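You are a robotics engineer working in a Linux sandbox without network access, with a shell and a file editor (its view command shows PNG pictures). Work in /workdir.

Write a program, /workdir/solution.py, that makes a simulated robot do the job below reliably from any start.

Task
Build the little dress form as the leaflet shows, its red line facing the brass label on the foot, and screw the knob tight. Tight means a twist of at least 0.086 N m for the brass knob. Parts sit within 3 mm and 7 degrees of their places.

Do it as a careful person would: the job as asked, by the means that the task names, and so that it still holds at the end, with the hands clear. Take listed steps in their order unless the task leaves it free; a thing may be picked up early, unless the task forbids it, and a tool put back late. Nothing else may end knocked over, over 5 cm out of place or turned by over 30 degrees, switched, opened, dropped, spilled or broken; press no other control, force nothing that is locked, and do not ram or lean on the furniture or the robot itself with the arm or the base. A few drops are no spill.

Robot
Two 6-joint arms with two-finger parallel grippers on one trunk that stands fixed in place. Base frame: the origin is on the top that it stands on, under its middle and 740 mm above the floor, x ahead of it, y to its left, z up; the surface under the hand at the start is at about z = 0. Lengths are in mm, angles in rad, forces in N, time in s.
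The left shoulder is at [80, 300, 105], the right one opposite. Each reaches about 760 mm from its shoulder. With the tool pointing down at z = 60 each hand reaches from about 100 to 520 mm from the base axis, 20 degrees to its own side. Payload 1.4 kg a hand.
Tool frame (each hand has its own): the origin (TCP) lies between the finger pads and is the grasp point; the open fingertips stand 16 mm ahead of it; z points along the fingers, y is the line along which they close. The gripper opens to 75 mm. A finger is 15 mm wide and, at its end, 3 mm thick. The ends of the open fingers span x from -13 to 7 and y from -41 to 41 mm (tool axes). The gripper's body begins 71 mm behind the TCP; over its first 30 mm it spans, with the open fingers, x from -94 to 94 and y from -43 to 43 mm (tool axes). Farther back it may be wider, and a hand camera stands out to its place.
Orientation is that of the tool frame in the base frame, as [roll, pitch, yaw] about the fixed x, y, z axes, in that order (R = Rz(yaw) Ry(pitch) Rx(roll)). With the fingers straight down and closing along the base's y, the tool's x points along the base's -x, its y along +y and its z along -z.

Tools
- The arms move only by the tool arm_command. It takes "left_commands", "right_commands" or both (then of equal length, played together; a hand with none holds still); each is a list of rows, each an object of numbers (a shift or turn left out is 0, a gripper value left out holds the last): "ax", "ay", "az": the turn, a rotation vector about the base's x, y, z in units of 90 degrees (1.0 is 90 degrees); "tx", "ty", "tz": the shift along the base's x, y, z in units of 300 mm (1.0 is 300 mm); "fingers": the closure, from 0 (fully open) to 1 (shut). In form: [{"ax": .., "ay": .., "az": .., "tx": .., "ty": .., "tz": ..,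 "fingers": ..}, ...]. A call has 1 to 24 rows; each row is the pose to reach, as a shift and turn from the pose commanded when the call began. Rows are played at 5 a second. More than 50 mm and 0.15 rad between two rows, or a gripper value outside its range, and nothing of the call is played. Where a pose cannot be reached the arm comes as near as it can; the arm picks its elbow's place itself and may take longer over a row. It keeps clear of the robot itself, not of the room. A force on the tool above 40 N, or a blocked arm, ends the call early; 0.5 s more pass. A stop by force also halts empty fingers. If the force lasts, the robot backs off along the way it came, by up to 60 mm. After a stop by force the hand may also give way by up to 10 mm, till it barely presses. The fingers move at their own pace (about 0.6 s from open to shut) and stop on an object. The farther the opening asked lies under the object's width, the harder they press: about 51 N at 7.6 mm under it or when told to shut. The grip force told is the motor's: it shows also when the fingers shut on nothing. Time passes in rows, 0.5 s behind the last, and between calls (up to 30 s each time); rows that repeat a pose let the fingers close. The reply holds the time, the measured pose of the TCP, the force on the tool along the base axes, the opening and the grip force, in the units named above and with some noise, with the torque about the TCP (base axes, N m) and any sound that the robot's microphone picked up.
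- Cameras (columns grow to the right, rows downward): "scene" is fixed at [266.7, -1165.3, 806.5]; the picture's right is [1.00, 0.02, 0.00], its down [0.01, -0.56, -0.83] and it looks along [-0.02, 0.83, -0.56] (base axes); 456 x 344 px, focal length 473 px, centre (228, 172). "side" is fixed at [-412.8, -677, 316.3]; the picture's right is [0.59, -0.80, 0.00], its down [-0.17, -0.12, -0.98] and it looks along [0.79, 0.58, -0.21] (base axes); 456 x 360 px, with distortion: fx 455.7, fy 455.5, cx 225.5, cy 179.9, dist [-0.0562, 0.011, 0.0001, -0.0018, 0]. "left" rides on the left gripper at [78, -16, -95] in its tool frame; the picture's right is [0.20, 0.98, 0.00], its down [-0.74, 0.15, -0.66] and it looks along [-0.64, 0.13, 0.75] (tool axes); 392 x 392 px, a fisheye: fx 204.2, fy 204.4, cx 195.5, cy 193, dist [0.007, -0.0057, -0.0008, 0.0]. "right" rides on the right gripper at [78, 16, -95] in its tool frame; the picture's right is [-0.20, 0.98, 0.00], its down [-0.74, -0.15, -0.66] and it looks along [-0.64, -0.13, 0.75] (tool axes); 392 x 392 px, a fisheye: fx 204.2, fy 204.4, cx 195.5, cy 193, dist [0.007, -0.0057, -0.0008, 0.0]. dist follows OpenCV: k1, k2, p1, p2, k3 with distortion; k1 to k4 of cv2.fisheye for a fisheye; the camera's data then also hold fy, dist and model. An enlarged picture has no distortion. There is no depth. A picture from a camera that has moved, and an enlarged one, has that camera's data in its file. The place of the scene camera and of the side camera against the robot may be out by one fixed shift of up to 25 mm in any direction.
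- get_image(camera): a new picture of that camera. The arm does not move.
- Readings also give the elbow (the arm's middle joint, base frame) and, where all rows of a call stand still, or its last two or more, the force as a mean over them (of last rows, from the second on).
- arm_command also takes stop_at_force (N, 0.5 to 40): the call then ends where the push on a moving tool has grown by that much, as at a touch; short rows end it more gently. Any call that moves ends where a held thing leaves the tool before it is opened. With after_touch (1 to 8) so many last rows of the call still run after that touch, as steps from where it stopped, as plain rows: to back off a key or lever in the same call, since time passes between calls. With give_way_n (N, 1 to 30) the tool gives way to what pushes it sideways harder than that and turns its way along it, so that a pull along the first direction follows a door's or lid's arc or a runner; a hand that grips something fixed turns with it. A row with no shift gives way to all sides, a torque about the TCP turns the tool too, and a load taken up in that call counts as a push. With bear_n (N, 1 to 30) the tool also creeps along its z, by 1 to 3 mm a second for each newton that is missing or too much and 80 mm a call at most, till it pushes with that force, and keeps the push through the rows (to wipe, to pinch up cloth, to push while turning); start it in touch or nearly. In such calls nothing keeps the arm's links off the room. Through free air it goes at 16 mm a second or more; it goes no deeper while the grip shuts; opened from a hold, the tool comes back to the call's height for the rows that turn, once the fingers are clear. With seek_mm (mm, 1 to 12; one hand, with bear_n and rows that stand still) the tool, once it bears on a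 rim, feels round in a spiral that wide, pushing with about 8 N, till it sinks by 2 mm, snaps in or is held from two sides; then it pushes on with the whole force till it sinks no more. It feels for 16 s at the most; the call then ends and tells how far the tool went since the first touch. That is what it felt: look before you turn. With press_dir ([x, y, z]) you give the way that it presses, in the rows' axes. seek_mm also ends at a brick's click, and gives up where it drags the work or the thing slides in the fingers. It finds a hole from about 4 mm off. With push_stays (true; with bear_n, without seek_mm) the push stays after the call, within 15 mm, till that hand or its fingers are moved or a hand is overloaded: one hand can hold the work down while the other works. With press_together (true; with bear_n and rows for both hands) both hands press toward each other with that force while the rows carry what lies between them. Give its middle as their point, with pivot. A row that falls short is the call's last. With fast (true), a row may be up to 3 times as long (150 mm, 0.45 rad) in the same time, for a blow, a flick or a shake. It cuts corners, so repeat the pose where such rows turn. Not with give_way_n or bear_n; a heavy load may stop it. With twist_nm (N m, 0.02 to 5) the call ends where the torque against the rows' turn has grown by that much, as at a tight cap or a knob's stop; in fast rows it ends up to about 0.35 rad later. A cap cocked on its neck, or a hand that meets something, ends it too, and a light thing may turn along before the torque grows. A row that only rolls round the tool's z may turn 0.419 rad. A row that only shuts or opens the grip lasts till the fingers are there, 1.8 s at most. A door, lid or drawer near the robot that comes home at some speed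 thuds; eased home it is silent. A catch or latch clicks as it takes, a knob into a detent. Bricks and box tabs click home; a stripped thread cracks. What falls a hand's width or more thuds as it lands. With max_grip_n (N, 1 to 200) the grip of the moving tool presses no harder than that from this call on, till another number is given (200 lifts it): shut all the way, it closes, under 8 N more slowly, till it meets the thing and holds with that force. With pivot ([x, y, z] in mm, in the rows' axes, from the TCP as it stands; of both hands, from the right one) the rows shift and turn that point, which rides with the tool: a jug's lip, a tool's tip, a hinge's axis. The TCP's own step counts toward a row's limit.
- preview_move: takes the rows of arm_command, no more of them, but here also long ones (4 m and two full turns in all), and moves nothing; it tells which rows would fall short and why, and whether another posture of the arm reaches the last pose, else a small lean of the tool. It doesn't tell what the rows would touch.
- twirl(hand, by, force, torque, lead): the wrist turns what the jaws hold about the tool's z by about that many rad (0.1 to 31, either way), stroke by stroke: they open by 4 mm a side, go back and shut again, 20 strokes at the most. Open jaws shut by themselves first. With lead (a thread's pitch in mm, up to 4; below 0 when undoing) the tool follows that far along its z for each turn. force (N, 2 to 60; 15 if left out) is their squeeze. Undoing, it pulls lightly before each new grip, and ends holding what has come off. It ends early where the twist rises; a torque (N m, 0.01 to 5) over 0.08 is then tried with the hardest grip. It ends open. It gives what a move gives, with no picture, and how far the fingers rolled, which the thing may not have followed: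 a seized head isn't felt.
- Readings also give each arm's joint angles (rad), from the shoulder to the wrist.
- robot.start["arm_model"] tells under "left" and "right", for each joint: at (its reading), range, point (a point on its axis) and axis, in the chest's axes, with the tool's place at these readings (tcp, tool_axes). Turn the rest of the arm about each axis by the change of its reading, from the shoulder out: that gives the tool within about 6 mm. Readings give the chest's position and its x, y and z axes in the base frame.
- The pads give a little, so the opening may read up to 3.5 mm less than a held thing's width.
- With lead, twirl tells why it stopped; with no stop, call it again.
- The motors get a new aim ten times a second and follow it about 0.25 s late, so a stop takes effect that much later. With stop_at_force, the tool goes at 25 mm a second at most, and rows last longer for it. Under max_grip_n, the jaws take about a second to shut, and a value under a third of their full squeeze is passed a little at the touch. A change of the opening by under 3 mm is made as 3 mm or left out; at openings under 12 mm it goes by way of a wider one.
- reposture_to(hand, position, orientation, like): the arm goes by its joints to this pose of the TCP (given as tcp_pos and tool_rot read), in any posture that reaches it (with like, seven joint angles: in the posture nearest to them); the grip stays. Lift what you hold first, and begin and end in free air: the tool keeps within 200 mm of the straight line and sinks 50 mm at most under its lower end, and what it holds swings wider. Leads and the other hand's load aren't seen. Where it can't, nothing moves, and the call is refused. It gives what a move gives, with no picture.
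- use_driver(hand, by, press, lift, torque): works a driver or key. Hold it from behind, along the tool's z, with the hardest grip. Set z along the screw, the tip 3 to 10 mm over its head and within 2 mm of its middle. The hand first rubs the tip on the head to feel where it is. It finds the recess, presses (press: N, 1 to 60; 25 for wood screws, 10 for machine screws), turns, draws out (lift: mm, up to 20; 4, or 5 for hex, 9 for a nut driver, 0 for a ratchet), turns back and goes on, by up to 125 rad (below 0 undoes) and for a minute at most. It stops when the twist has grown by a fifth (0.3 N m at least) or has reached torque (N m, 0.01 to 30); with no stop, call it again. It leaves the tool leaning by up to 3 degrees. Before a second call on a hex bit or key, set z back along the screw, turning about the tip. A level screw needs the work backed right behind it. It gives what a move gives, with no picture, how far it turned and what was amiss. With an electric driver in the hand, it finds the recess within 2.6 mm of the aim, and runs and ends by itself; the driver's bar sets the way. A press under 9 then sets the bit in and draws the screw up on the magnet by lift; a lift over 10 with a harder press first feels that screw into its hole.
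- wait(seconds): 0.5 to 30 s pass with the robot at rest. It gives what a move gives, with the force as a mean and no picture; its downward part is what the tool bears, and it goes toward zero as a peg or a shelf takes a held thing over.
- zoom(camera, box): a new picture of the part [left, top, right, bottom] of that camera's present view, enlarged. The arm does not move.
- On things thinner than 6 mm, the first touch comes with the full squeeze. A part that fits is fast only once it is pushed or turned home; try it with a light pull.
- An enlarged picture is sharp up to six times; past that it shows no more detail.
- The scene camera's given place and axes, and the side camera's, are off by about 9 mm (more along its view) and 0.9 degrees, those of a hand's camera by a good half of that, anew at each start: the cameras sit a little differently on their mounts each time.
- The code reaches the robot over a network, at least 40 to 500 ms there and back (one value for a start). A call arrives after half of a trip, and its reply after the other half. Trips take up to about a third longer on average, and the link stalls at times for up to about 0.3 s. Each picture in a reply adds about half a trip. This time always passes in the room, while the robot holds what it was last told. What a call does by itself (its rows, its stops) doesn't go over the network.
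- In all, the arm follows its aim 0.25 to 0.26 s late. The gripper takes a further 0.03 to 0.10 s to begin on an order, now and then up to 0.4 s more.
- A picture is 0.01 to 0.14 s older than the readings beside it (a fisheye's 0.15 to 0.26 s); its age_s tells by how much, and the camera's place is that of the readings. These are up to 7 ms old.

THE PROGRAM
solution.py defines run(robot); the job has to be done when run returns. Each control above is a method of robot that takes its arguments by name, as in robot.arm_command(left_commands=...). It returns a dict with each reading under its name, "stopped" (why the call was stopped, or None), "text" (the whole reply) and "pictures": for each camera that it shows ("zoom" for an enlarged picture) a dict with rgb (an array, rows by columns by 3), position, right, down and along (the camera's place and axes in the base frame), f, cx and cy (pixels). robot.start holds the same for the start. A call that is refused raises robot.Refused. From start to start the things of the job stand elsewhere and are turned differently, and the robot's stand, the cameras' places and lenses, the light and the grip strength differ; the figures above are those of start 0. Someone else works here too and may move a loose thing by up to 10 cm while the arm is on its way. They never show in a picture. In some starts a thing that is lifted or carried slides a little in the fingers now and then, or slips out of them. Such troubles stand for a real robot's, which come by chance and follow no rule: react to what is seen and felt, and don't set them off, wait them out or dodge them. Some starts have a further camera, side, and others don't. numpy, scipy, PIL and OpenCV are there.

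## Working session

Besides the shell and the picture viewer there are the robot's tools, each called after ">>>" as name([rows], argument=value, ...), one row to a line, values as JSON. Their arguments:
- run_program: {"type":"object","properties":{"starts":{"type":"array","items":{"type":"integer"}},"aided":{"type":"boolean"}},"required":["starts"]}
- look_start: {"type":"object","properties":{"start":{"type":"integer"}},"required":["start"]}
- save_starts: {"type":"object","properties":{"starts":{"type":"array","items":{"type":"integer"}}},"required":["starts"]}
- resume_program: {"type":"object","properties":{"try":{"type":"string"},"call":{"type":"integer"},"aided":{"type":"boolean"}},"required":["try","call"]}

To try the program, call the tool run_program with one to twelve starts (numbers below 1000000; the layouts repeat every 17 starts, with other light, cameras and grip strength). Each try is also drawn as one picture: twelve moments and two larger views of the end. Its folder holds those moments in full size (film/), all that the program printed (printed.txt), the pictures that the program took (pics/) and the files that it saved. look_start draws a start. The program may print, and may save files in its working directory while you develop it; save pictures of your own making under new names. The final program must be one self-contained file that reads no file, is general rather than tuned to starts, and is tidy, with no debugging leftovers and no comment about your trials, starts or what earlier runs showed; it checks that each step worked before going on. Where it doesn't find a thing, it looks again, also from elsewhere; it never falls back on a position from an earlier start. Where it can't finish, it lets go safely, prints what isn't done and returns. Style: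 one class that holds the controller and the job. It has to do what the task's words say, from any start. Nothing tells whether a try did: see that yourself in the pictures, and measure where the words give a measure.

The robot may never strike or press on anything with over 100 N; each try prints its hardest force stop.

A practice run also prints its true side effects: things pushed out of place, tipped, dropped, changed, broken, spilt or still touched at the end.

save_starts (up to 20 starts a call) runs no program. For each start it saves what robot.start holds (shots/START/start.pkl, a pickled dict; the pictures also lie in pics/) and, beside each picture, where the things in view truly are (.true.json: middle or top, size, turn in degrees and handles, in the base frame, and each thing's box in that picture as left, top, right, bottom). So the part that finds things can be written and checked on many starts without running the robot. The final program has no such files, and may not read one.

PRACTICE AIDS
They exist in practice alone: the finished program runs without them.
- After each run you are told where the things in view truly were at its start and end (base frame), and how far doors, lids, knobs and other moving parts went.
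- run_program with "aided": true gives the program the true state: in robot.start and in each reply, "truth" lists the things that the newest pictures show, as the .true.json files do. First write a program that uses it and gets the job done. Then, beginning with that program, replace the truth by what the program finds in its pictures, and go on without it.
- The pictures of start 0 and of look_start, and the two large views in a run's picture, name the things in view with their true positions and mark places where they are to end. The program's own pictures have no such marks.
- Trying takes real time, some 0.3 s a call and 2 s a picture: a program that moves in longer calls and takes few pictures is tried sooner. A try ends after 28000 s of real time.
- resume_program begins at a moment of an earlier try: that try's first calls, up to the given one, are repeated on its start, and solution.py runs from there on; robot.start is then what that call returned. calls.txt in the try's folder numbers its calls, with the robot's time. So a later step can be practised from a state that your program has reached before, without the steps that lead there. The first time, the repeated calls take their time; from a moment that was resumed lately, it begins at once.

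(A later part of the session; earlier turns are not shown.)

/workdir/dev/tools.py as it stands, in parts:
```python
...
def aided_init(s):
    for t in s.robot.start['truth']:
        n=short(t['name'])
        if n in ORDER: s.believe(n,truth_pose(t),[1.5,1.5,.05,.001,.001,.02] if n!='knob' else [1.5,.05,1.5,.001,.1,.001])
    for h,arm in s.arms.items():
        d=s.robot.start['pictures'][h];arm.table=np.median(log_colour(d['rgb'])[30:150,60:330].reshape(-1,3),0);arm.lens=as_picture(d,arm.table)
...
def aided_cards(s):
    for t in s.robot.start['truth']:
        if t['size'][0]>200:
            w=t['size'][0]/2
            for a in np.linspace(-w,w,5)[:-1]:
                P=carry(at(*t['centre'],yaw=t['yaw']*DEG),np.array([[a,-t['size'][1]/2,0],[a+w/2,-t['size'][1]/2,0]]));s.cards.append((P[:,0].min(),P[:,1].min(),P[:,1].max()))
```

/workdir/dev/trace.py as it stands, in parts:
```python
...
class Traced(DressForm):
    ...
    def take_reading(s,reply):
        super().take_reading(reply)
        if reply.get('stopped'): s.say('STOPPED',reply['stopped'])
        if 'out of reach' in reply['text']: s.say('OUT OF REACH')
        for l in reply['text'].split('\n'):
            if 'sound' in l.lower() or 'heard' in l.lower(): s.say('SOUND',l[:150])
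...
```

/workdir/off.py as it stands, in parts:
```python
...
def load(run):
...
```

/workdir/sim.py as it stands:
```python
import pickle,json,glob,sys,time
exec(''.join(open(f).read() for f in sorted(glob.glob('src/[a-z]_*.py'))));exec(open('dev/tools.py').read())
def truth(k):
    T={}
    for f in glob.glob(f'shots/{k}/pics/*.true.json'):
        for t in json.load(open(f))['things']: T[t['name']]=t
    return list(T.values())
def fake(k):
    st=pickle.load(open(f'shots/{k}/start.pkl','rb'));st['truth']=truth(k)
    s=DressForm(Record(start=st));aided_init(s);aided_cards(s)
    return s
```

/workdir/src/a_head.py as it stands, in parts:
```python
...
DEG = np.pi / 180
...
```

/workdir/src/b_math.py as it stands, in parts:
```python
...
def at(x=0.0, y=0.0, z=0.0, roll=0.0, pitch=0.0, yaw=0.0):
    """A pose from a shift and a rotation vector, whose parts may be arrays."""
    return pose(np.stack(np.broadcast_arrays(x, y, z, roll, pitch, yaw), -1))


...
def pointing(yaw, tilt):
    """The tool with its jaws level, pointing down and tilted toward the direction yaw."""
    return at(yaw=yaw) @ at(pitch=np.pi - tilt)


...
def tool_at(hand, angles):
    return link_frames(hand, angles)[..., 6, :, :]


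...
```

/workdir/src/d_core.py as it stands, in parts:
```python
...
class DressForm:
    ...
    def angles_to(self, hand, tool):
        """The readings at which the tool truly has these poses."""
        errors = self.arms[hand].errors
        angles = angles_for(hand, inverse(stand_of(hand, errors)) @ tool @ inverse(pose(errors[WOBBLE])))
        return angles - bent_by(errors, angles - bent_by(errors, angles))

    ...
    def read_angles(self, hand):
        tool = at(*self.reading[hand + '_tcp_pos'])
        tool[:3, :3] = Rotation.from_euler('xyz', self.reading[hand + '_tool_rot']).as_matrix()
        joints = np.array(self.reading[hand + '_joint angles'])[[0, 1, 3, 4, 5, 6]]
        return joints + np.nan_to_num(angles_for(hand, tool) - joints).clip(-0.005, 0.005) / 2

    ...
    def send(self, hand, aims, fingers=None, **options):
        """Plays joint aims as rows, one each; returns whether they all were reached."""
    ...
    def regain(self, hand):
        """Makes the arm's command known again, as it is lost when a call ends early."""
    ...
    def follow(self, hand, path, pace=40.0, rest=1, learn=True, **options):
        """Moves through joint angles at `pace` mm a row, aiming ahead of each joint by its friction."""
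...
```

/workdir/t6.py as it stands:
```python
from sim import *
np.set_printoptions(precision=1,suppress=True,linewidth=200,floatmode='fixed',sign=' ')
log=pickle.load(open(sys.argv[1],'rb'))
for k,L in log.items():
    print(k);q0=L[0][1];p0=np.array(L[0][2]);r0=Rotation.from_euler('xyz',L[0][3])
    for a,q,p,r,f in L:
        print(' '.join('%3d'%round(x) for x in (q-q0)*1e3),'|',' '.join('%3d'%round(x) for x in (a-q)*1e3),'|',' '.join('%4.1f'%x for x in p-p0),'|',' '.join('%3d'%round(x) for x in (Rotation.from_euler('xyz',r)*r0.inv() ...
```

```bash
cd /workdir; cat > t7.py <<'E'
from sim import *
np.set_printoptions(precision=1,suppress=True,linewidth=200,floatmode='fixed',sign=' ')
for f in sys.argv[1:]:
  log=pickle.load(open(f,'rb'));print(f)
  for k,L in log.items():
    lag=np.array([(a-q)*1e3 for a,q,p,r,f in L]);P=np.array([l[2] for l in L]);R=Rotation.from_euler('xyz',[l[3] for l in L]);R=(R*R[0].inv()).as_rotvec()*1e3
    if 'calls' in k: print(k,' | '.join(' '.join('%.1f'%x for x in p-P[0]) for p in P[1:]))
    else: print(k,'lag',lag.mean(0),'sd',lag.std(0),'pos',P.std(0),'rot',R.std(0))
E
python t7.py runs/018_*/log.pkl
```

```text
runs/018_start0/log.pkl
plain lag [  8.1   7.9  11.7 -14.3  10.0  10.5] sd [ 2.3  2.2  1.7  2.4  2.1  1.4] pos [ 0.3  0.3  0.7] rot [ 1.6  3.5  1.3]
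microrows lag [  7.8   9.0  10.8 -14.0   9.5  10.2] sd [ 2.4  1.9  2.4  1.8  2.8  1.6] pos [ 0.3  0.4  0.4] rot [ 1.6  1.4  1.1]
slow lag [  7.1   9.6   9.6 -11.7   7.8   8.7] sd [ 1.6  2.4  1.9  1.9  2.9  1.8] pos [ 0.2  0.2  0.8] rot [ 2.5  3.0  1.6]
microcalls0 0.0 0.0 0.0 | 0.0 0.0 -0.1 | -0.1 0.0 -0.2 | -0.1 -0.1 -0.3 | -0.1 -0.1 -0.4 | -0.1 -0.1 -0.5 | -0.4 -0.4 -0.7 | -0.4 -0.5 -0.8 | -0.4 -0.5 -0.9 | -0.4 -0.5 -1.0
microcalls1 0.0 0.0 -0.1 | 0.0 -0.1 -0.2 | 0.0 -0.1 -0.3 | 0.0 -0.1 -0.4 | 0.2 -0.2 -0.9 | 0.2 -0.2 -1.0 | 0.2 -0.3 -1.1 | 0.2 -0.3 -1.1 | 0.2 -0.3 -1.2 | 0.2 -0.3 -1.2
microcalls2 0.4 -0.5 -0.1 | 0.4 -0.5 -0.2 | 0.4 -0.5 -0.3 | 0.1 -0.6 -0.3 | 0.1 -0.6 -0.4 | 0.1 -0.6 -0.5 | 0.1 -0.7 -0.5 | 0.0 -0.6 -1.6 | 0.4 -0.6 -2.1 | 0.3 -0.8 -2.1
runs/018_start2/log.pkl
plain lag [  5.4   8.2  11.7 -16.8   9.8  10.4] sd [ 4.5  2.0  3.4  3.8  4.3  3.4] pos [ 0.9  0.7  0.7] rot [ 1.4  1.8  1.8]
microrows lag [  4.8   6.6  10.1 -15.3  10.0  10.0] sd [ 3.2  2.5  2.8  2.1  2.7  3.8] pos [ 0.5  0.7  0.8] rot [ 1.5  2.0  1.9]
slow lag [  7.8   9.1  10.5 -14.9  12.0  11.8] sd [ 2.2  1.8  3.1  3.5  2.8  3.1] pos [ 0.5  0.4  1.1] rot [ 1.9  2.5  2.4]
microcalls0 0.0 0.0 -0.1 | 0.0 -0.1 -0.2 | 0.0 -0.1 -0.3 | 0.0 -0.1 -0.3 | 0.0 -0.2 -0.4 | -0.1 -0.2 -0.5 | -0.1 -0.2 -0.5 | -0.2 -0.4 -0.7 | -0.2 -0.4 -0.8 | -0.2 -0.4 -0.8
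microcalls1 0.0 0.0 0.0 | 0.0 -0.1 -0.1 | -0.1 -0.1 -0.2 | -0.1 -0.1 -0.3 | 0.0 0.3 -0.4 | 0.0 0.0 -0.5 | 0.3 0.0 -0.6 | 0.3 0.0 -0.7 | 0.2 -0.1 -0.7 | 0.2 -0.1 -0.8
microcalls2 0.0 0.0 -0.1 | 0.0 -0.2 -0.3 | 0.0 -0.4 -0.4 | -0.1 -0.4 -0.5 | -0.3 -0.6 -0.8 | -0.3 -0.6 -0.9 | -0.3 -0.6 -1.0 | -0.4 -1.1 -1.1 | 0.0 -1.0 -1.6 | -0.1 -1.1 -1.7
```

```bash
cd /workdir; cat > dev/x6.py <<'E'

def run(robot):
    s=Traced(robot);aided_init(s);aided_cards(s)
    np.set_printoptions(precision=1)
    h='left';arm=s.arms[h];s.regain(h);log={}
    T=at(324,233,200)@pointing(-15*DEG,40*DEG)
    s.follow(h,[s.angles_to(h,T)]);g=arm.aim.copy();hd=np.array([1,1,1,-1,1,1]);b=g-hd*.06
    def rec(k):
        r=s.reading;log.setdefault(k,[]).append((arm.aim.copy(),s.read_angles(h),r[h+'_tcp_pos'],r[h+'_tool_rot'],r[h+'_contact_force']))
    def rep(q):
        tool=tool_at(h,q);arm.aim=q
        s.take_reading(robot.reposture_to(hand=h,position=tool[:3,3].tolist(),like=np.insert(q,2,0).tolist(),orientation=Rotation.from_matrix(tool[:3,:3]).as_euler('xyz').tolist()))
    for i in range(12): rep(b);rep(g);rec('reposture')
    print(s.reading['text'][:200])
    for i in range(12): s.send(h,[b,b]+list(np.linspace(b,g,5)[1:])+[g]*2,stop_at_force=35);rec('stopforce')
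    rep(g)
    for i in range(12): s.send(h,[b,b]+list(np.linspace(b,g,5)[1:])+[g]*2);rec('plain')
    rep(b);rep(g)
    for i in range(25): rep(g+hd*.001*i);rec('inc')
    pickle.dump(log,open('log.pkl','wb'))
E
./mk dev/tools.py dev/trace.py dev/x6.py
```

```text
(no output)
```

>>> run_program(starts=[2], aided=true)

```text
start 2: the program ran to its end; ended at 127 s after 78 calls; force stops 0; side effects: none; picture: runs/019_start2/film.png
truly, at the start (base frame, mm): iron foot middle [324.0, 233.0, 42.0], turned -167.0 degrees; felt ring middle [382.0, 5.0, 9.0], turned 169.0 degrees; turned sleeve middle [426.0, 113.0, 18.0], turned 175.0 degrees; oval plate middle [180.0, -22.0, 11.0], turned -76.0 degrees; seat section middle [360.0, 421.0, 18.0], turned -158.0 degrees; hip section middle [422.0, -152.0, 19.0], turned -18.0 degrees; waist section middle [462.0, 279.0, 18.0], turned -83.0 degrees; midriff section middle [270.0, -158.0, 18.0], turned -13.0 degrees; bust section middle [237.0, 367.0, 20.0], turned -4.0 degrees; shoulder section middle [256.0, -251.0, 36.0], turned -14.0 degrees; neck section middle [211.0, 87.0, 9.0], turned -103.0 degrees; neck disc middle [198.0, 214.0, 5.0], turned 35.0 degrees; brass knob middle [481.0, 144.0, 11.0], turned -117.0 degrees; figure card middle [595.0, -188.0, 120.0], turned -93.0 degrees; leaflet middle [643.0, 451.0, 133.0], turned -92.0 degrees
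truly, at the end (base frame, mm): iron foot middle [324.0, 233.0, 42.0], turned -167.0 degrees; felt ring middle [382.0, 5.0, 9.0], turned 169.0 degrees; turned sleeve middle [426.0, 113.0, 18.0], turned 175.0 degrees; oval plate middle [180.0, -22.0, 11.0], turned -76.0 degrees; seat section middle [360.0, 421.0, 18.0], turned -158.0 degrees; hip section middle [422.0, -152.0, 19.0], turned -18.0 degrees; waist section middle [462.0, 279.0, 18.0], turned -83.0 degrees; midriff section middle [270.0, -158.0, 18.0], turned -13.0 degrees; bust section middle [237.0, 367.0, 20.0], turned -4.0 degrees; shoulder section middle [256.0, -251.0, 36.0], turned -14.0 degrees; neck section middle [211.0, 87.0, 9.0], turned -103.0 degrees; neck disc middle [198.0, 214.0, 5.0], turned 35.0 degrees; brass knob middle [481.0, 144.0, 11.0], turned -117.0 degrees; figure card middle [595.0, -188.0, 120.0], turned -93.0 degrees; leaflet middle [643.0, 451.0, 133.0], turned -92.0 degrees
clock: 26.1
left_tcp_pos: [319.0, 229.8, 204.5]
left_tool_rot: [-3.136, 0.707, 2.84]
left_contact_force: [0.7, 0.4, 1.3]
left_wrist_torque: [0.04, 0.02, -0.02]
left_finger_gap: 75.0
left_finger_force:
```

```bash
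cd /workdir; python t7.py runs/019_*/log.pkl; python t6.py runs/019_start2/log.pkl | tail -39; head -4 runs/019_start2/calls.txt
```

```text
runs/019_start2/log.pkl
reposture lag [  5.9   3.7   9.7 -25.0  15.9  17.0] sd [ 1.8  2.9  3.0  1.8  2.8  1.8] pos [ 0.4  0.2  0.4] rot [ 1.6  2.1  1.8]
stopforce lag [  7.1   8.2  12.4 -17.2  10.8  11.6] sd [ 4.8  3.3  4.1  2.8  4.2  2.9] pos [ 0.7  0.9  0.8] rot [ 2.0  2.1  1.1]
plain lag [  4.4   9.2  10.3 -18.1   8.8  10.0] sd [ 3.4  3.9  3.6  3.1  2.7  2.7] pos [ 0.9  0.8  0.6] rot [ 1.6  1.7  1.8]
inc lag [  6.3   7.6  10.2 -14.7  10.6  13.6] sd [ 1.6  2.3  1.8  1.3  2.0  2.5] pos [ 1.1  1.3  3.5] rot [ 3.5  6.9  1.8]
plain
  0   0   0   0   0   0 |   4  12   8 -18   8  12 |  0.0  0.0  0.0 |   0   0   0
  5  -1  -3   5   3   4 |  -1  13  11 -23   5   8 | -1.2 -0.8  0.7 |  -1   2   1
 -2  -3   0   1   0  -1 |   6  14   8 -19   8  13 | -0.4  0.5  0.5 |   0  -1   1
  1   4  -6   3   2   5 |   3   7  14 -21   5   7 |  0.4 -0.5  0.6 |  -1   2   4
  0  -5   7  -2  -2   5 |   4  17   2 -16  10   7 | -1.0 -0.3 -0.6 |  -6   0   2
  2   7  -9   3   3   4 |   2   4  17 -22   5   8 |  1.0 -0.9  1.1 |  -1   2   2
 -5   2  -2  -1  -3  -1 |   9  10  10 -17  11  13 |  0.7  0.4  0.0 |  -2   1   1
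 -5   5  -2  -3  -3  -1 |   9   6  10 -15  11  13 |  1.6  0.2 -0.1 |  -2   1   1
 -4   3  -3   1  -6  -2 |   8   9  11 -20  14  14 |  0.2 -0.1  0.2 |  -3   3  -2
  6   7  -1  -7   0   6 |  -2   4  10 -11   8   6 |  1.7 -2.6 -0.8 |  -4   1  -2
  0   5  -4  -2  -2   2 |   4   7  12 -17  10  10 |  1.0 -0.9  0.2 |  -4   1   0
 -2   5  -2   0  -2   1 |   6   6  10 -19  10  11 |  0.7  0.1 -0.9 |  -1   5   3
inc
  0   0   0   0   0   0 |   4   6   7 -15   7   9 |  0.0  0.0  0.0 |   0   0   0
  0   0   1   0   0   0 |   4   7   7 -16   8   9 | -0.1 -0.1  0.0 |   0   0   0
  2   1   1  -2   0   0 |   4   7   8 -16   9  10 |  0.3 -0.3 -0.2 |   0   0   0
  2   0   1  -2   1   1 |   5   9   9 -16   9  10 |  0.3 -0.3 -0.3 |   0   0   2
  3   1   2  -5   2   3 |   5  10  10 -14   9  10 |  0.9 -0.7  0.0 |  -1  -3   2
  2   0   3  -7   2   3 |   6  11   9 -13  11  11 |  1.0 -0.7 -0.4 |  -1  -3   2
  2   0   4  -7   2   3 |   7  12  10 -14  12  12 |  1.0 -0.7 -0.5 |  -1  -3   2
  5   0   6 -11   4   5 |   6  13   8 -11  11  11 |  1.3 -1.4 -0.9 |  -1  -5   2
  5   7   6 -10   3   3 |   7   8   9 -13  12  14 |  1.7 -1.1 -2.5 |   1   2   1
  7  10   5 -10   8   3 |   5   5  11 -15   8  14 |  2.1 -1.3 -3.2 |   5   5   1
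  7  10   6 -10   8   3 |   6   6  11 -15   9  15 |  2.1 -1.3 -3.3 |   5   5   1
  9  10   6 -10   9   4 |   6   7  12 -16   9  16 |  2.0 -1.6 -3.4 |   5   5   1
 11   9   8 -13  10   6 |   5   9  12 -14   9  15 |  2.2 -2.0 -3.6 |   5   3   1
  8  12   9 -14   9   5 |   8   7  11 -14  12  16 |  2.6 -1.6 -4.4 |   4   5   2
 10  13   9 -15  10   8 |   7   7  12 -14  11  15 |  2.7 -1.9 -4.8 |   4   6   4
 10  14   9 -14  10   8 |   8   7  14 -16  12  16 |  2.6 -1.9 -4.9 |   5   8   4
 10  14   9 -16   9   8 |  10   8  14 -15  15  16 |  2.9 -2.1 -4.8 |   3   6   3
 12  14  14 -17  11  11 |   8   9  11 -16  14  14 |  2.3 -2.6 -6.3 |   4  10   5
 12  14  17 -21  10  11 |  10  10   8 -12  15  16 |  2.7 -2.8 -6.7 |   3   9   4
 17  22  18 -21  15  13 |   6   3   9 -13  11  15 |  3.4 -3.6 -9.2 |   7  17   4
 18  22  18 -22  17  13 |   6   4   9 -14  10  15 |  3.4 -3.4 -9.3 |   9  16   5
 18  22  18 -22  17  13 |   7   5  10 -15  11  16 |  3.4 -3.4 -9.3 |   9  16   5
 20  22  18 -22  19  17 |   5   6  11 -16  10  14 |  3.2 -4.1 -9.4 |   9  16   5
 21  22  18 -22  19  17 |   5   7  12 -16  11  15 |  3.2 -4.1 -9.5 |   9  16   5
 21  23  19 -24  19  17 |   7   7  12 -15  12  16 |  3.6 -4.1 -9.7 |   9  16   5
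1 0.9 s reposture_to
2 3.2 s arm_command
3 4.2 s reposture_to
4 5.1 s reposture_to
```

```bash
cd /workdir && ls && wc -l src/*.py dev/*.py && cat src/a_head.py src/b_math.py
```

```text
D.pkl
ba0.py
ba1.py
dev
fixk.py
geo.pkl
k1.py
k2.py
k3.py
k4.py
kin.pkl
kin.py
kin2.py
kin3.py
kin4.pkl
kin4.py
kin5.py
kin6.py
maps.py
mk
mont.py
off.py
paint.pkl
pcol.py
pics
runs
sh.py
shots
show.py
sim.py
solution.py
src
start0
t1.py
t2.py
t3.py
t4.py
t5.py
t6.py
t7.py
tab.py
util.py
v
   104 src/a_head.py
   148 src/b_math.py
   204 src/c_shape.py
   329 src/d_core.py
   223 src/e_plan.py
   174 src/g_handle.py
    56 dev/e1.py
    60 dev/e2.py
    22 dev/e3.py
    57 dev/geo0.py
   109 dev/lib0.py
    57 dev/tools.py
    53 dev/trace.py
   148 dev/vis.py
    18 dev/x1.py
    24 dev/x2.py
    23 dev/x3.py
    28 dev/x4.py
    21 dev/x5.py
    20 dev/x6.py
  1878 total
"""Builds the little dress form on its iron foot and screws the brass knob tight.

The hand cameras match shape models of the parts to their pictures.  One Kalman filter holds the
poses of all parts together with the errors of both arms, so every look also calibrates the arm.
Lengths are in mm, angles in rad, and poses are 4 x 4 matrices.  A part's own frame has its origin
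in the middle of its underside, z up, x along its length, and its front toward -y.
"""
from types import SimpleNamespace as Record

import cv2
import numpy as np
from scipy.spatial import ConvexHull
from scipy.spatial.transform import Rotation

DEG = np.pi / 180

# ---------------------------------------------------------------- the robot

SIDES = {'left': 1, 'right': -1}
JOINT_ZERO = np.array([0, 0, 90, 90, 90, 0]) * DEG
JOINT_LOW = np.array([-2.583, -1.536, 0.035, -1.536, 0.035, -2.059])
JOINT_HIGH = np.array([3.019, 2.059, 3.054, 1.536, 3.107, 2.059])
JOINT_POINTS = np.array([[60, 300, 64], [80, 300, 105], [80, 300, 369], [325, 300, 429], [325, 300, 355],
                         [325, 300, 319.7]])
JOINT_AXES = np.array([[0, 0, -1], [0, 1, 0], [0, 1, 0], [0, 1, 0], [1, 0, 0], [0, 0, 1]])
TOOL_POINT = np.array([281, 300, 188.7])
JOINT_LAG = np.array([7.5, 18, 11, 10, 9.5, 9.5]) * 1e-3  # how far friction keeps a joint behind its aim
JOINT_PLAY = np.array([3, 0.5, 0, 0, 1, 1]) * 1e-3  # how far a link stays behind its motor
CAMERA_MOUNT = {'left': (78, -16, -94.8, -0.5997, -0.4879, 1.3036),
                'right': (78, 16, -94.8, -0.5154, -0.6325, 1.6898)}
# Balls (x, y, z, radius) that fill the left arm's links in their zero posture, the hand and a finger.
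LINK_BALLS = [[(60, 300, 35, 46), (70, 300, 100, 46)], [(80, 300, z, 36) for z in (155, 205, 255, 310, 369)],
              [(105, 300, 405, 38)] + [(x, 300, 429, 35) for x in (150, 195, 240, 285)],
              [(325, 300, 429, 40), (350, 300, 390, 40), (365, 300, 355, 38)], [(325, 300, 345, 36)]]
HAND_BALLS = ([(85, -18, -106, 21), (5, -4, -114, 12), (30, -9, -112, 12), (55, -13, -110, 12), (-44, 0, -108, 34),
               (-44, 0, -140, 34), (-80, 0, -98, 24)] + [(x, y, -74, 18) for x in (-80, -45, -10) for y in (-30, 0, 30)])
FINGER_BALLS = [(2, 2, 13.5, 3.5), (-4, 2, 13.5, 3.5), (0, 4, 3, 5.5), (-12, 4, 2, 5.5), (-1, 7, -12, 8),
                (-22, 7, -10, 8), (-3, 10, -30, 11), (-22, 10, -28, 11), (-42, 10, -30, 11), (-7, 14, -52, 15),
                (-35, 14, -52, 15), (-62, 14, -52, 15), (-85, 14, -56, 15)]
BODY_BALLS = np.array([(70, y, 100, 56) for y in (-300, 300)] + [(64, y, 21, 48) for y in (-375, -300, -225, 225, 300, 375)]
                      + [(26 - 0.39 * z, 0, z, 38) for z in range(0, 600, 40)] + [(-20, 0, 20, 60)])
PARKED = np.array([-0.75, -0.45, 1.35, 0.95, 1.57, 0])
FISHEYE_RIM = 222
OPEN_GAP = 75.0

# What is estimated of each arm: where it lies in the filter's state, its expected value and its spread.
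OFFSETS, STAND, SAG, MOUNT, WOBBLE = slice(0, 6), slice(6, 12), slice(12, 15), slice(15, 21), slice(21, 27)
ARM_MEAN = np.r_[0, 0.008, [0] * 8, -0.019, 0, 1.7e-5, 2.3e-5, 4.5e-5, [0] * 12]
ARM_SPREAD = np.r_[0.008, 0.008, 0.01, 0.055, 0.04, 0.04, 25, 12, 12, 0.003, 0.005, 0.001, [1.5e-5] * 3,
                   3, 3.5, 6, [0.006] * 3, [0.55] * 3, [0.002] * 3]

# ---------------------------------------------------------------- the parts

# Colours as (brightness, red - blue, green - others) in log units against the table's colour:
# the mean, then the lower triangle of the root of the covariance.
PAINTS = {
    'table': (0.15, 0.01, 0.00, 0.204, 0.002, 0.052, 0.000, 0.000, 0.025),
    'cream': (-0.02, 0.45, 0.05, 0.310, 0.010, 0.071, 0.003, 0.005, 0.027),
    'wood': (-0.14, 0.70, 0.05, 0.333, -0.004, 0.085, 0.007, 0.015, 0.034),
    'brown': (-0.64, 0.55, -0.04, 0.350, 0.034, 0.163, 0.005, 0.005, 0.028),
    'yellow': (0.01, 1.12, 0.31, 0.269, -0.142, 0.254, -0.068, 0.105, 0.036),
    'green': (-0.32, 0.10, 0.38, 0.269, 0.043, 0.079, -0.085, -0.067, 0.072),
    'blue': (-0.34, -0.46, -0.11, 0.255, 0.114, 0.164, 0.001, 0.004, 0.027),
    'purple': (-0.27, -0.02, -0.38, 0.265, 0.046, 0.076, 0.065, 0.061, 0.072),
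    'red': (-0.75, 1.07, -0.38, 0.313, -0.051, 0.202, 0.036, -0.097, 0.066),
    'black': (-0.69, 0.22, -0.01, 0.441, 0.025, 0.074, 0.005, 0.004, 0.028),
    'brass': (-0.55, 1.09, 0.26, 0.301, -0.060, 0.304, -0.029, 0.083, 0.051),
    'steel': (-0.32, 0.17, 0.00, 0.532, 0.000, 0.111, 0.001, 0.001, 0.027),
    'label': (-0.06, 1.18, 0.28, 0.202, -0.032, 0.119, -0.009, 0.037, 0.031),
    'hole': (-1.43, 0.84, -0.09, 0.548, -0.085, 0.187, 0.026, 0.007, 0.174),
    'felt': (-0.43, 0.59, -0.25, 0.418, -0.029, 0.194, 0.039, -0.104, 0.043),
    'iron': (-0.66, 0.14, -0.01, 0.273, 0.033, 0.101, 0.000, 0.000, 0.026),
}
PAINT = {name: number for number, name in enumerate(PAINTS)}
PAINT_MEAN = np.array([p[:3] for p in PAINTS.values()], np.float32)
PAINT_WHITEN = np.linalg.inv([[[p[3], 0, 0], [p[4], p[5], 0], p[6:]] for p in PAINTS.values()]).astype(np.float32)
OPPONENT = np.array([[1 / 3, 1 / 3, 1 / 3], [1, 0, -1], [-0.5, 1, -0.5]], np.float32)

# Outlines at several heights: (z, half length, half depth, y of the middle), or (z, radius).
SECTIONS = {
    'seat': ('blue', [(0, 40.1, 27.1, 1), (10, 41.95, 28.65, 1.5), (20.1, 42.75, 29.2, 1.9), (26, 42.85, 29.3, 1.95)]),
    'hip': ('green', [(0, 42.7, 29.15, 2), (11, 41.5, 28.6, 1.75), (22.1, 38.85, 27.2, 1.25), (28, 37.3, 26.3, 1)]),
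    'waist': ('black', [(0, 37.15, 26.1, 1), (10, 33.7, 24.25, 0.55), (20.1, 30.5, 22.2, 0.2), (26, 29.7, 21.7, 0)]),
    'midriff': ('yellow', [(0, 29.4, 21.45, 0), (10, 30.2, 22.25, -0.4), (20.1, 32.1, 24.05, -0.7), (26, 33, 25.1, -1)]),
    'bust': ('purple', [(0, 33.15, 25.05, -1), (12, 35.6, 28.25, -2.45), (24.1, 38, 29.1, -2.8), (30, 38.75, 27.85, -2)]),
}
SHOULDER = [(0, 38.6, 27.6, -2), (9, 41.4, 25.35, -0.25), (17, 43.2, 22.35, 0.9), (23, 39, 19.7, 0.8),
            (28, 28.7, 17.2, 0.5), (31, 17.1, 15.8, 0)]
ORDER = ['foot', 'ring', 'sleeve', 'plate', 'seat', 'hip', 'waist', 'midriff', 'bust', 'shoulder', 'neck', 'disc',
         'knob']
HEIGHT = dict(zip(ORDER, [20, 18, 36, 13, 26, 28, 26, 26, 30, 31, 18, 10, 28]))

SHAPE_SPREAD = np.array([0.04, 0.04, 0.04, 0.002, 0.002, 0.002])  # what the models' own errors add to a fit
FINGER = [(-62, 46, 13, -40), (-20, 23, 8, -17), (0, 13, 4, -7), (16, 6, 1.5, -1)]  # z, half width and thickness, x
ROUND = ('ring', 'sleeve', 'neck', 'disc', 'knob')
PEG = {name: 'foot' if i < 3 else below if i < 9 else 'shoulder' for i, (below, name) in enumerate(zip(ORDER, ORDER[1:]))}
PEG_TIP = {'foot': 83, 'shoulder': 70.5, **{name: HEIGHT[name] + 9.05 for name in ORDER[3:9]}}
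# How a part is gripped by its sides: the height and the y of the pads' middle, and the width there.
GRIP = {'ring': (12.5, 0, 54), 'sleeve': (25, 0, 32), 'plate': (11.5, 0, 54), 'seat': (15, 1.9, 58.6),
        'hip': (13, 1.9, 58), 'waist': (12.5, 0.9, 51.5), 'midriff': (16, -1, 50), 'bust': (16, -2.7, 58.2),
        'shoulder': (12, -1.5, 54), 'neck': (12, 0, 29), 'disc': (11, 0, 31), 'knob': (10.5, 0, 21.6)}
HOVER = 40  # how far above a part the hand stops to look at it
SQUEEZE = {'ring': 4}  # grip forces other than the usual 30 N
IN_JAWS = np.array([1.2, 1.2, 1.2, 0.03, 0.03, 0.03])  # how far a part may shift as the jaws close on it

# ---------------------------------------------------------------- poses and kinematics

def unit(v):
    return v / (np.linalg.norm(v, axis=-1, keepdims=True) + 1e-12)


def skew(v):
    return np.cross(np.eye(3), v[..., None, :])


def pose(step):
    """The pose for (..., 6) values: a shift and a rotation vector."""
    step = np.asarray(step, float)
    angle = np.linalg.norm(step[..., 3:], axis=-1)[..., None, None]
    k = skew(unit(step[..., 3:]))
    result = np.zeros(step.shape[:-1] + (4, 4))
    result[..., :3, :3] = np.eye(3) + np.sin(angle) * k + (1 - np.cos(angle)) * k @ k
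    result[..., :3, 3] = step[..., :3]
    result[..., 3, 3] = 1
    return result


def step_of(frame):
    """The reverse of pose()."""
    turn = Rotation.from_matrix(frame[..., :3, :3].reshape(-1, 3, 3)).as_rotvec()
    return np.concatenate([frame[..., :3, 3], turn.reshape(frame.shape[:-2] + (3,))], -1)


def at(x=0.0, y=0.0, z=0.0, roll=0.0, pitch=0.0, yaw=0.0):
    """A pose from a shift and a rotation vector, whose parts may be arrays."""
    return pose(np.stack(np.broadcast_arrays(x, y, z, roll, pitch, yaw), -1))


inverse = np.linalg.inv


def carry(frame, points):
    return points @ np.swapaxes(frame[..., :3, :3], -1, -2) + frame[..., None, :3, 3]


def adjoint(frame):
    rot = frame[:3, :3]
    return np.block([[rot, skew(frame[:3, 3]) @ rot], [np.zeros((3, 3)), rot]])


def yaw_of(frame):
    return np.arctan2(frame[..., 1, 0], frame[..., 0, 0])


def tilt_of(frame):
    return np.arccos(np.clip(frame[..., 2, 2], -1, 1))


def wrapped(angle):
    return (angle + np.pi) % (2 * np.pi) - np.pi


def pointing(yaw, tilt):
    """The tool with its jaws level, pointing down and tilted toward the direction yaw."""
    return at(yaw=yaw) @ at(pitch=np.pi - tilt)


def link_frames(hand, angles):
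    """How each of the six links is moved from its zero posture, and lastly the tool's pose."""
    side = SIDES[hand]
    points, axes = JOINT_POINTS * [1, side, 1], JOINT_AXES * [side, 1, side]
    turns = (angles - JOINT_ZERO)[..., None] * axes
    frames = pose(np.concatenate([points + 0 * turns, turns], -1)) @ at(*-points.T)
    for i in range(1, 6):
        frames[..., i, :, :] = frames[..., i - 1, :, :] @ frames[..., i, :, :]
    return np.concatenate([frames, frames[..., 5:, :, :] @ at(*TOOL_POINT * [1, side, 1], pitch=np.pi)], -3)


def tool_at(hand, angles):
    return link_frames(hand, angles)[..., 6, :, :]


def angles_for(hand, tool):
    """Joint angles for tool poses; nan where the arm is too short."""
    side = SIDES[hand]
    rot = tool[..., :3, :3] * [-1, 1, -1]
    wrist = tool[..., :3, 3] + rot @ [44, 0, 166.3] - [60, 300 * side, 105]
    bearing = np.arctan2(wrist[..., 1], wrist[..., 0])
    rot = at(yaw=-bearing)[..., :3, :3] @ rot
    pitch = np.arctan2(rot[..., 0, 2], rot[..., 2, 2])
    out = np.hypot(wrist[..., 0], wrist[..., 1]) - 20 + 74 * np.sin(pitch)
    up = wrist[..., 2] + 74 * np.cos(pitch)
    upper, fore = 264, np.hypot(245, 60)
    cosine = (out ** 2 + up ** 2 - upper ** 2 - fore ** 2) / (2 * upper * fore)
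    bend = np.arccos(np.where(abs(cosine) < 1, cosine, np.nan))
    shoulder = np.arctan2(out, up) - np.arctan2(fore * np.sin(bend), upper + fore * np.cos(bend))
    elbow = bend + np.arctan2(60, 245)
    return np.stack([-side * bearing, shoulder, elbow, wrapped(pitch + np.pi - shoulder - elbow),
                     np.pi / 2 - side * np.arcsin(np.clip(rot[..., 1, 2], -1, 1)),
                     side * np.arctan2(rot[..., 1, 0], rot[..., 1, 1])], -1)


def room_in_joints(angles):
    """How far the joints are from their ends, and the elbow from being stretched."""
    room = np.minimum(angles - JOINT_LOW, JOINT_HIGH - angles).min(-1)
    return np.nan_to_num(np.minimum(room, 0.3 * (angles[..., 2] - 0.3)), nan=-9)


def bent_by(errors, angles):
    """What offsets and gravity add to the joint angles."""
    pitch = np.cumsum(angles[..., 1:4], -1)
    reach = np.stack([264 * np.sin(pitch[..., 0]), 252 * np.sin(pitch[..., 1] - 0.24), 130 * np.sin(pitch[..., 2])], -1)
    sag = errors[..., SAG] * np.cumsum(reach[..., ::-1], -1)[..., ::-1]
    return errors[..., OFFSETS] + sag @ np.eye(6)[1:4]


def stand_of(hand, errors):
    foot = at(*JOINT_POINTS[0] * [1, SIDES[hand], 1])
    return foot @ pose(errors[..., STAND]) @ inverse(foot)


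def true_tool(hand, angles, errors):
    return stand_of(hand, errors) @ tool_at(hand, angles + bent_by(errors, angles)) @ pose(errors[..., WOBBLE])


def true_mount(hand, errors):
    return pose(CAMERA_MOUNT[hand]) @ pose(errors[..., MOUNT])


def arm_balls(hand, angles, gap, load=()):
    """The balls that fill an arm and its load: their middles and radii, from the base outward."""
    mirror = [1, SIDES[hand], 1, 1]
    finger = np.array(FINGER_BALLS) + [0, gap / 2, 0, 0]
    groups = [np.array(balls) * mirror for balls in LINK_BALLS]
    groups.append(np.vstack([np.array(HAND_BALLS) * mirror, finger, finger * [1, -1, 1, 1], *load]))
    frames = link_frames(hand, angles)
    return (np.concatenate([carry(frames[..., i, :, :], balls[:, :3]) for i, balls in zip((0, 1, 2, 3, 4, 6), groups)], -2),
            np.concatenate(groups)[:, 3])


def ball_gaps(first, first_radii, second, second_radii):
    """The least distance between two sets of balls."""
    square = ((first ** 2).sum(-1)[..., None] + (second ** 2).sum(-1)[..., None, :]
              - 2 * first @ np.swapaxes(second, -1, -2))
    return (np.sqrt(square.clip(0)) - first_radii[:, None] - second_radii).min((-2, -1))



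def on_table(frame, shift, turn):
    """The spread, in its own axes, of a part that may be shifted and turned on the table."""
    up = np.abs(frame[2, :3])
    return np.r_[0.05 + shift * np.sqrt(1 - up.clip(max=1) ** 2), 0.001 + turn * up]
```

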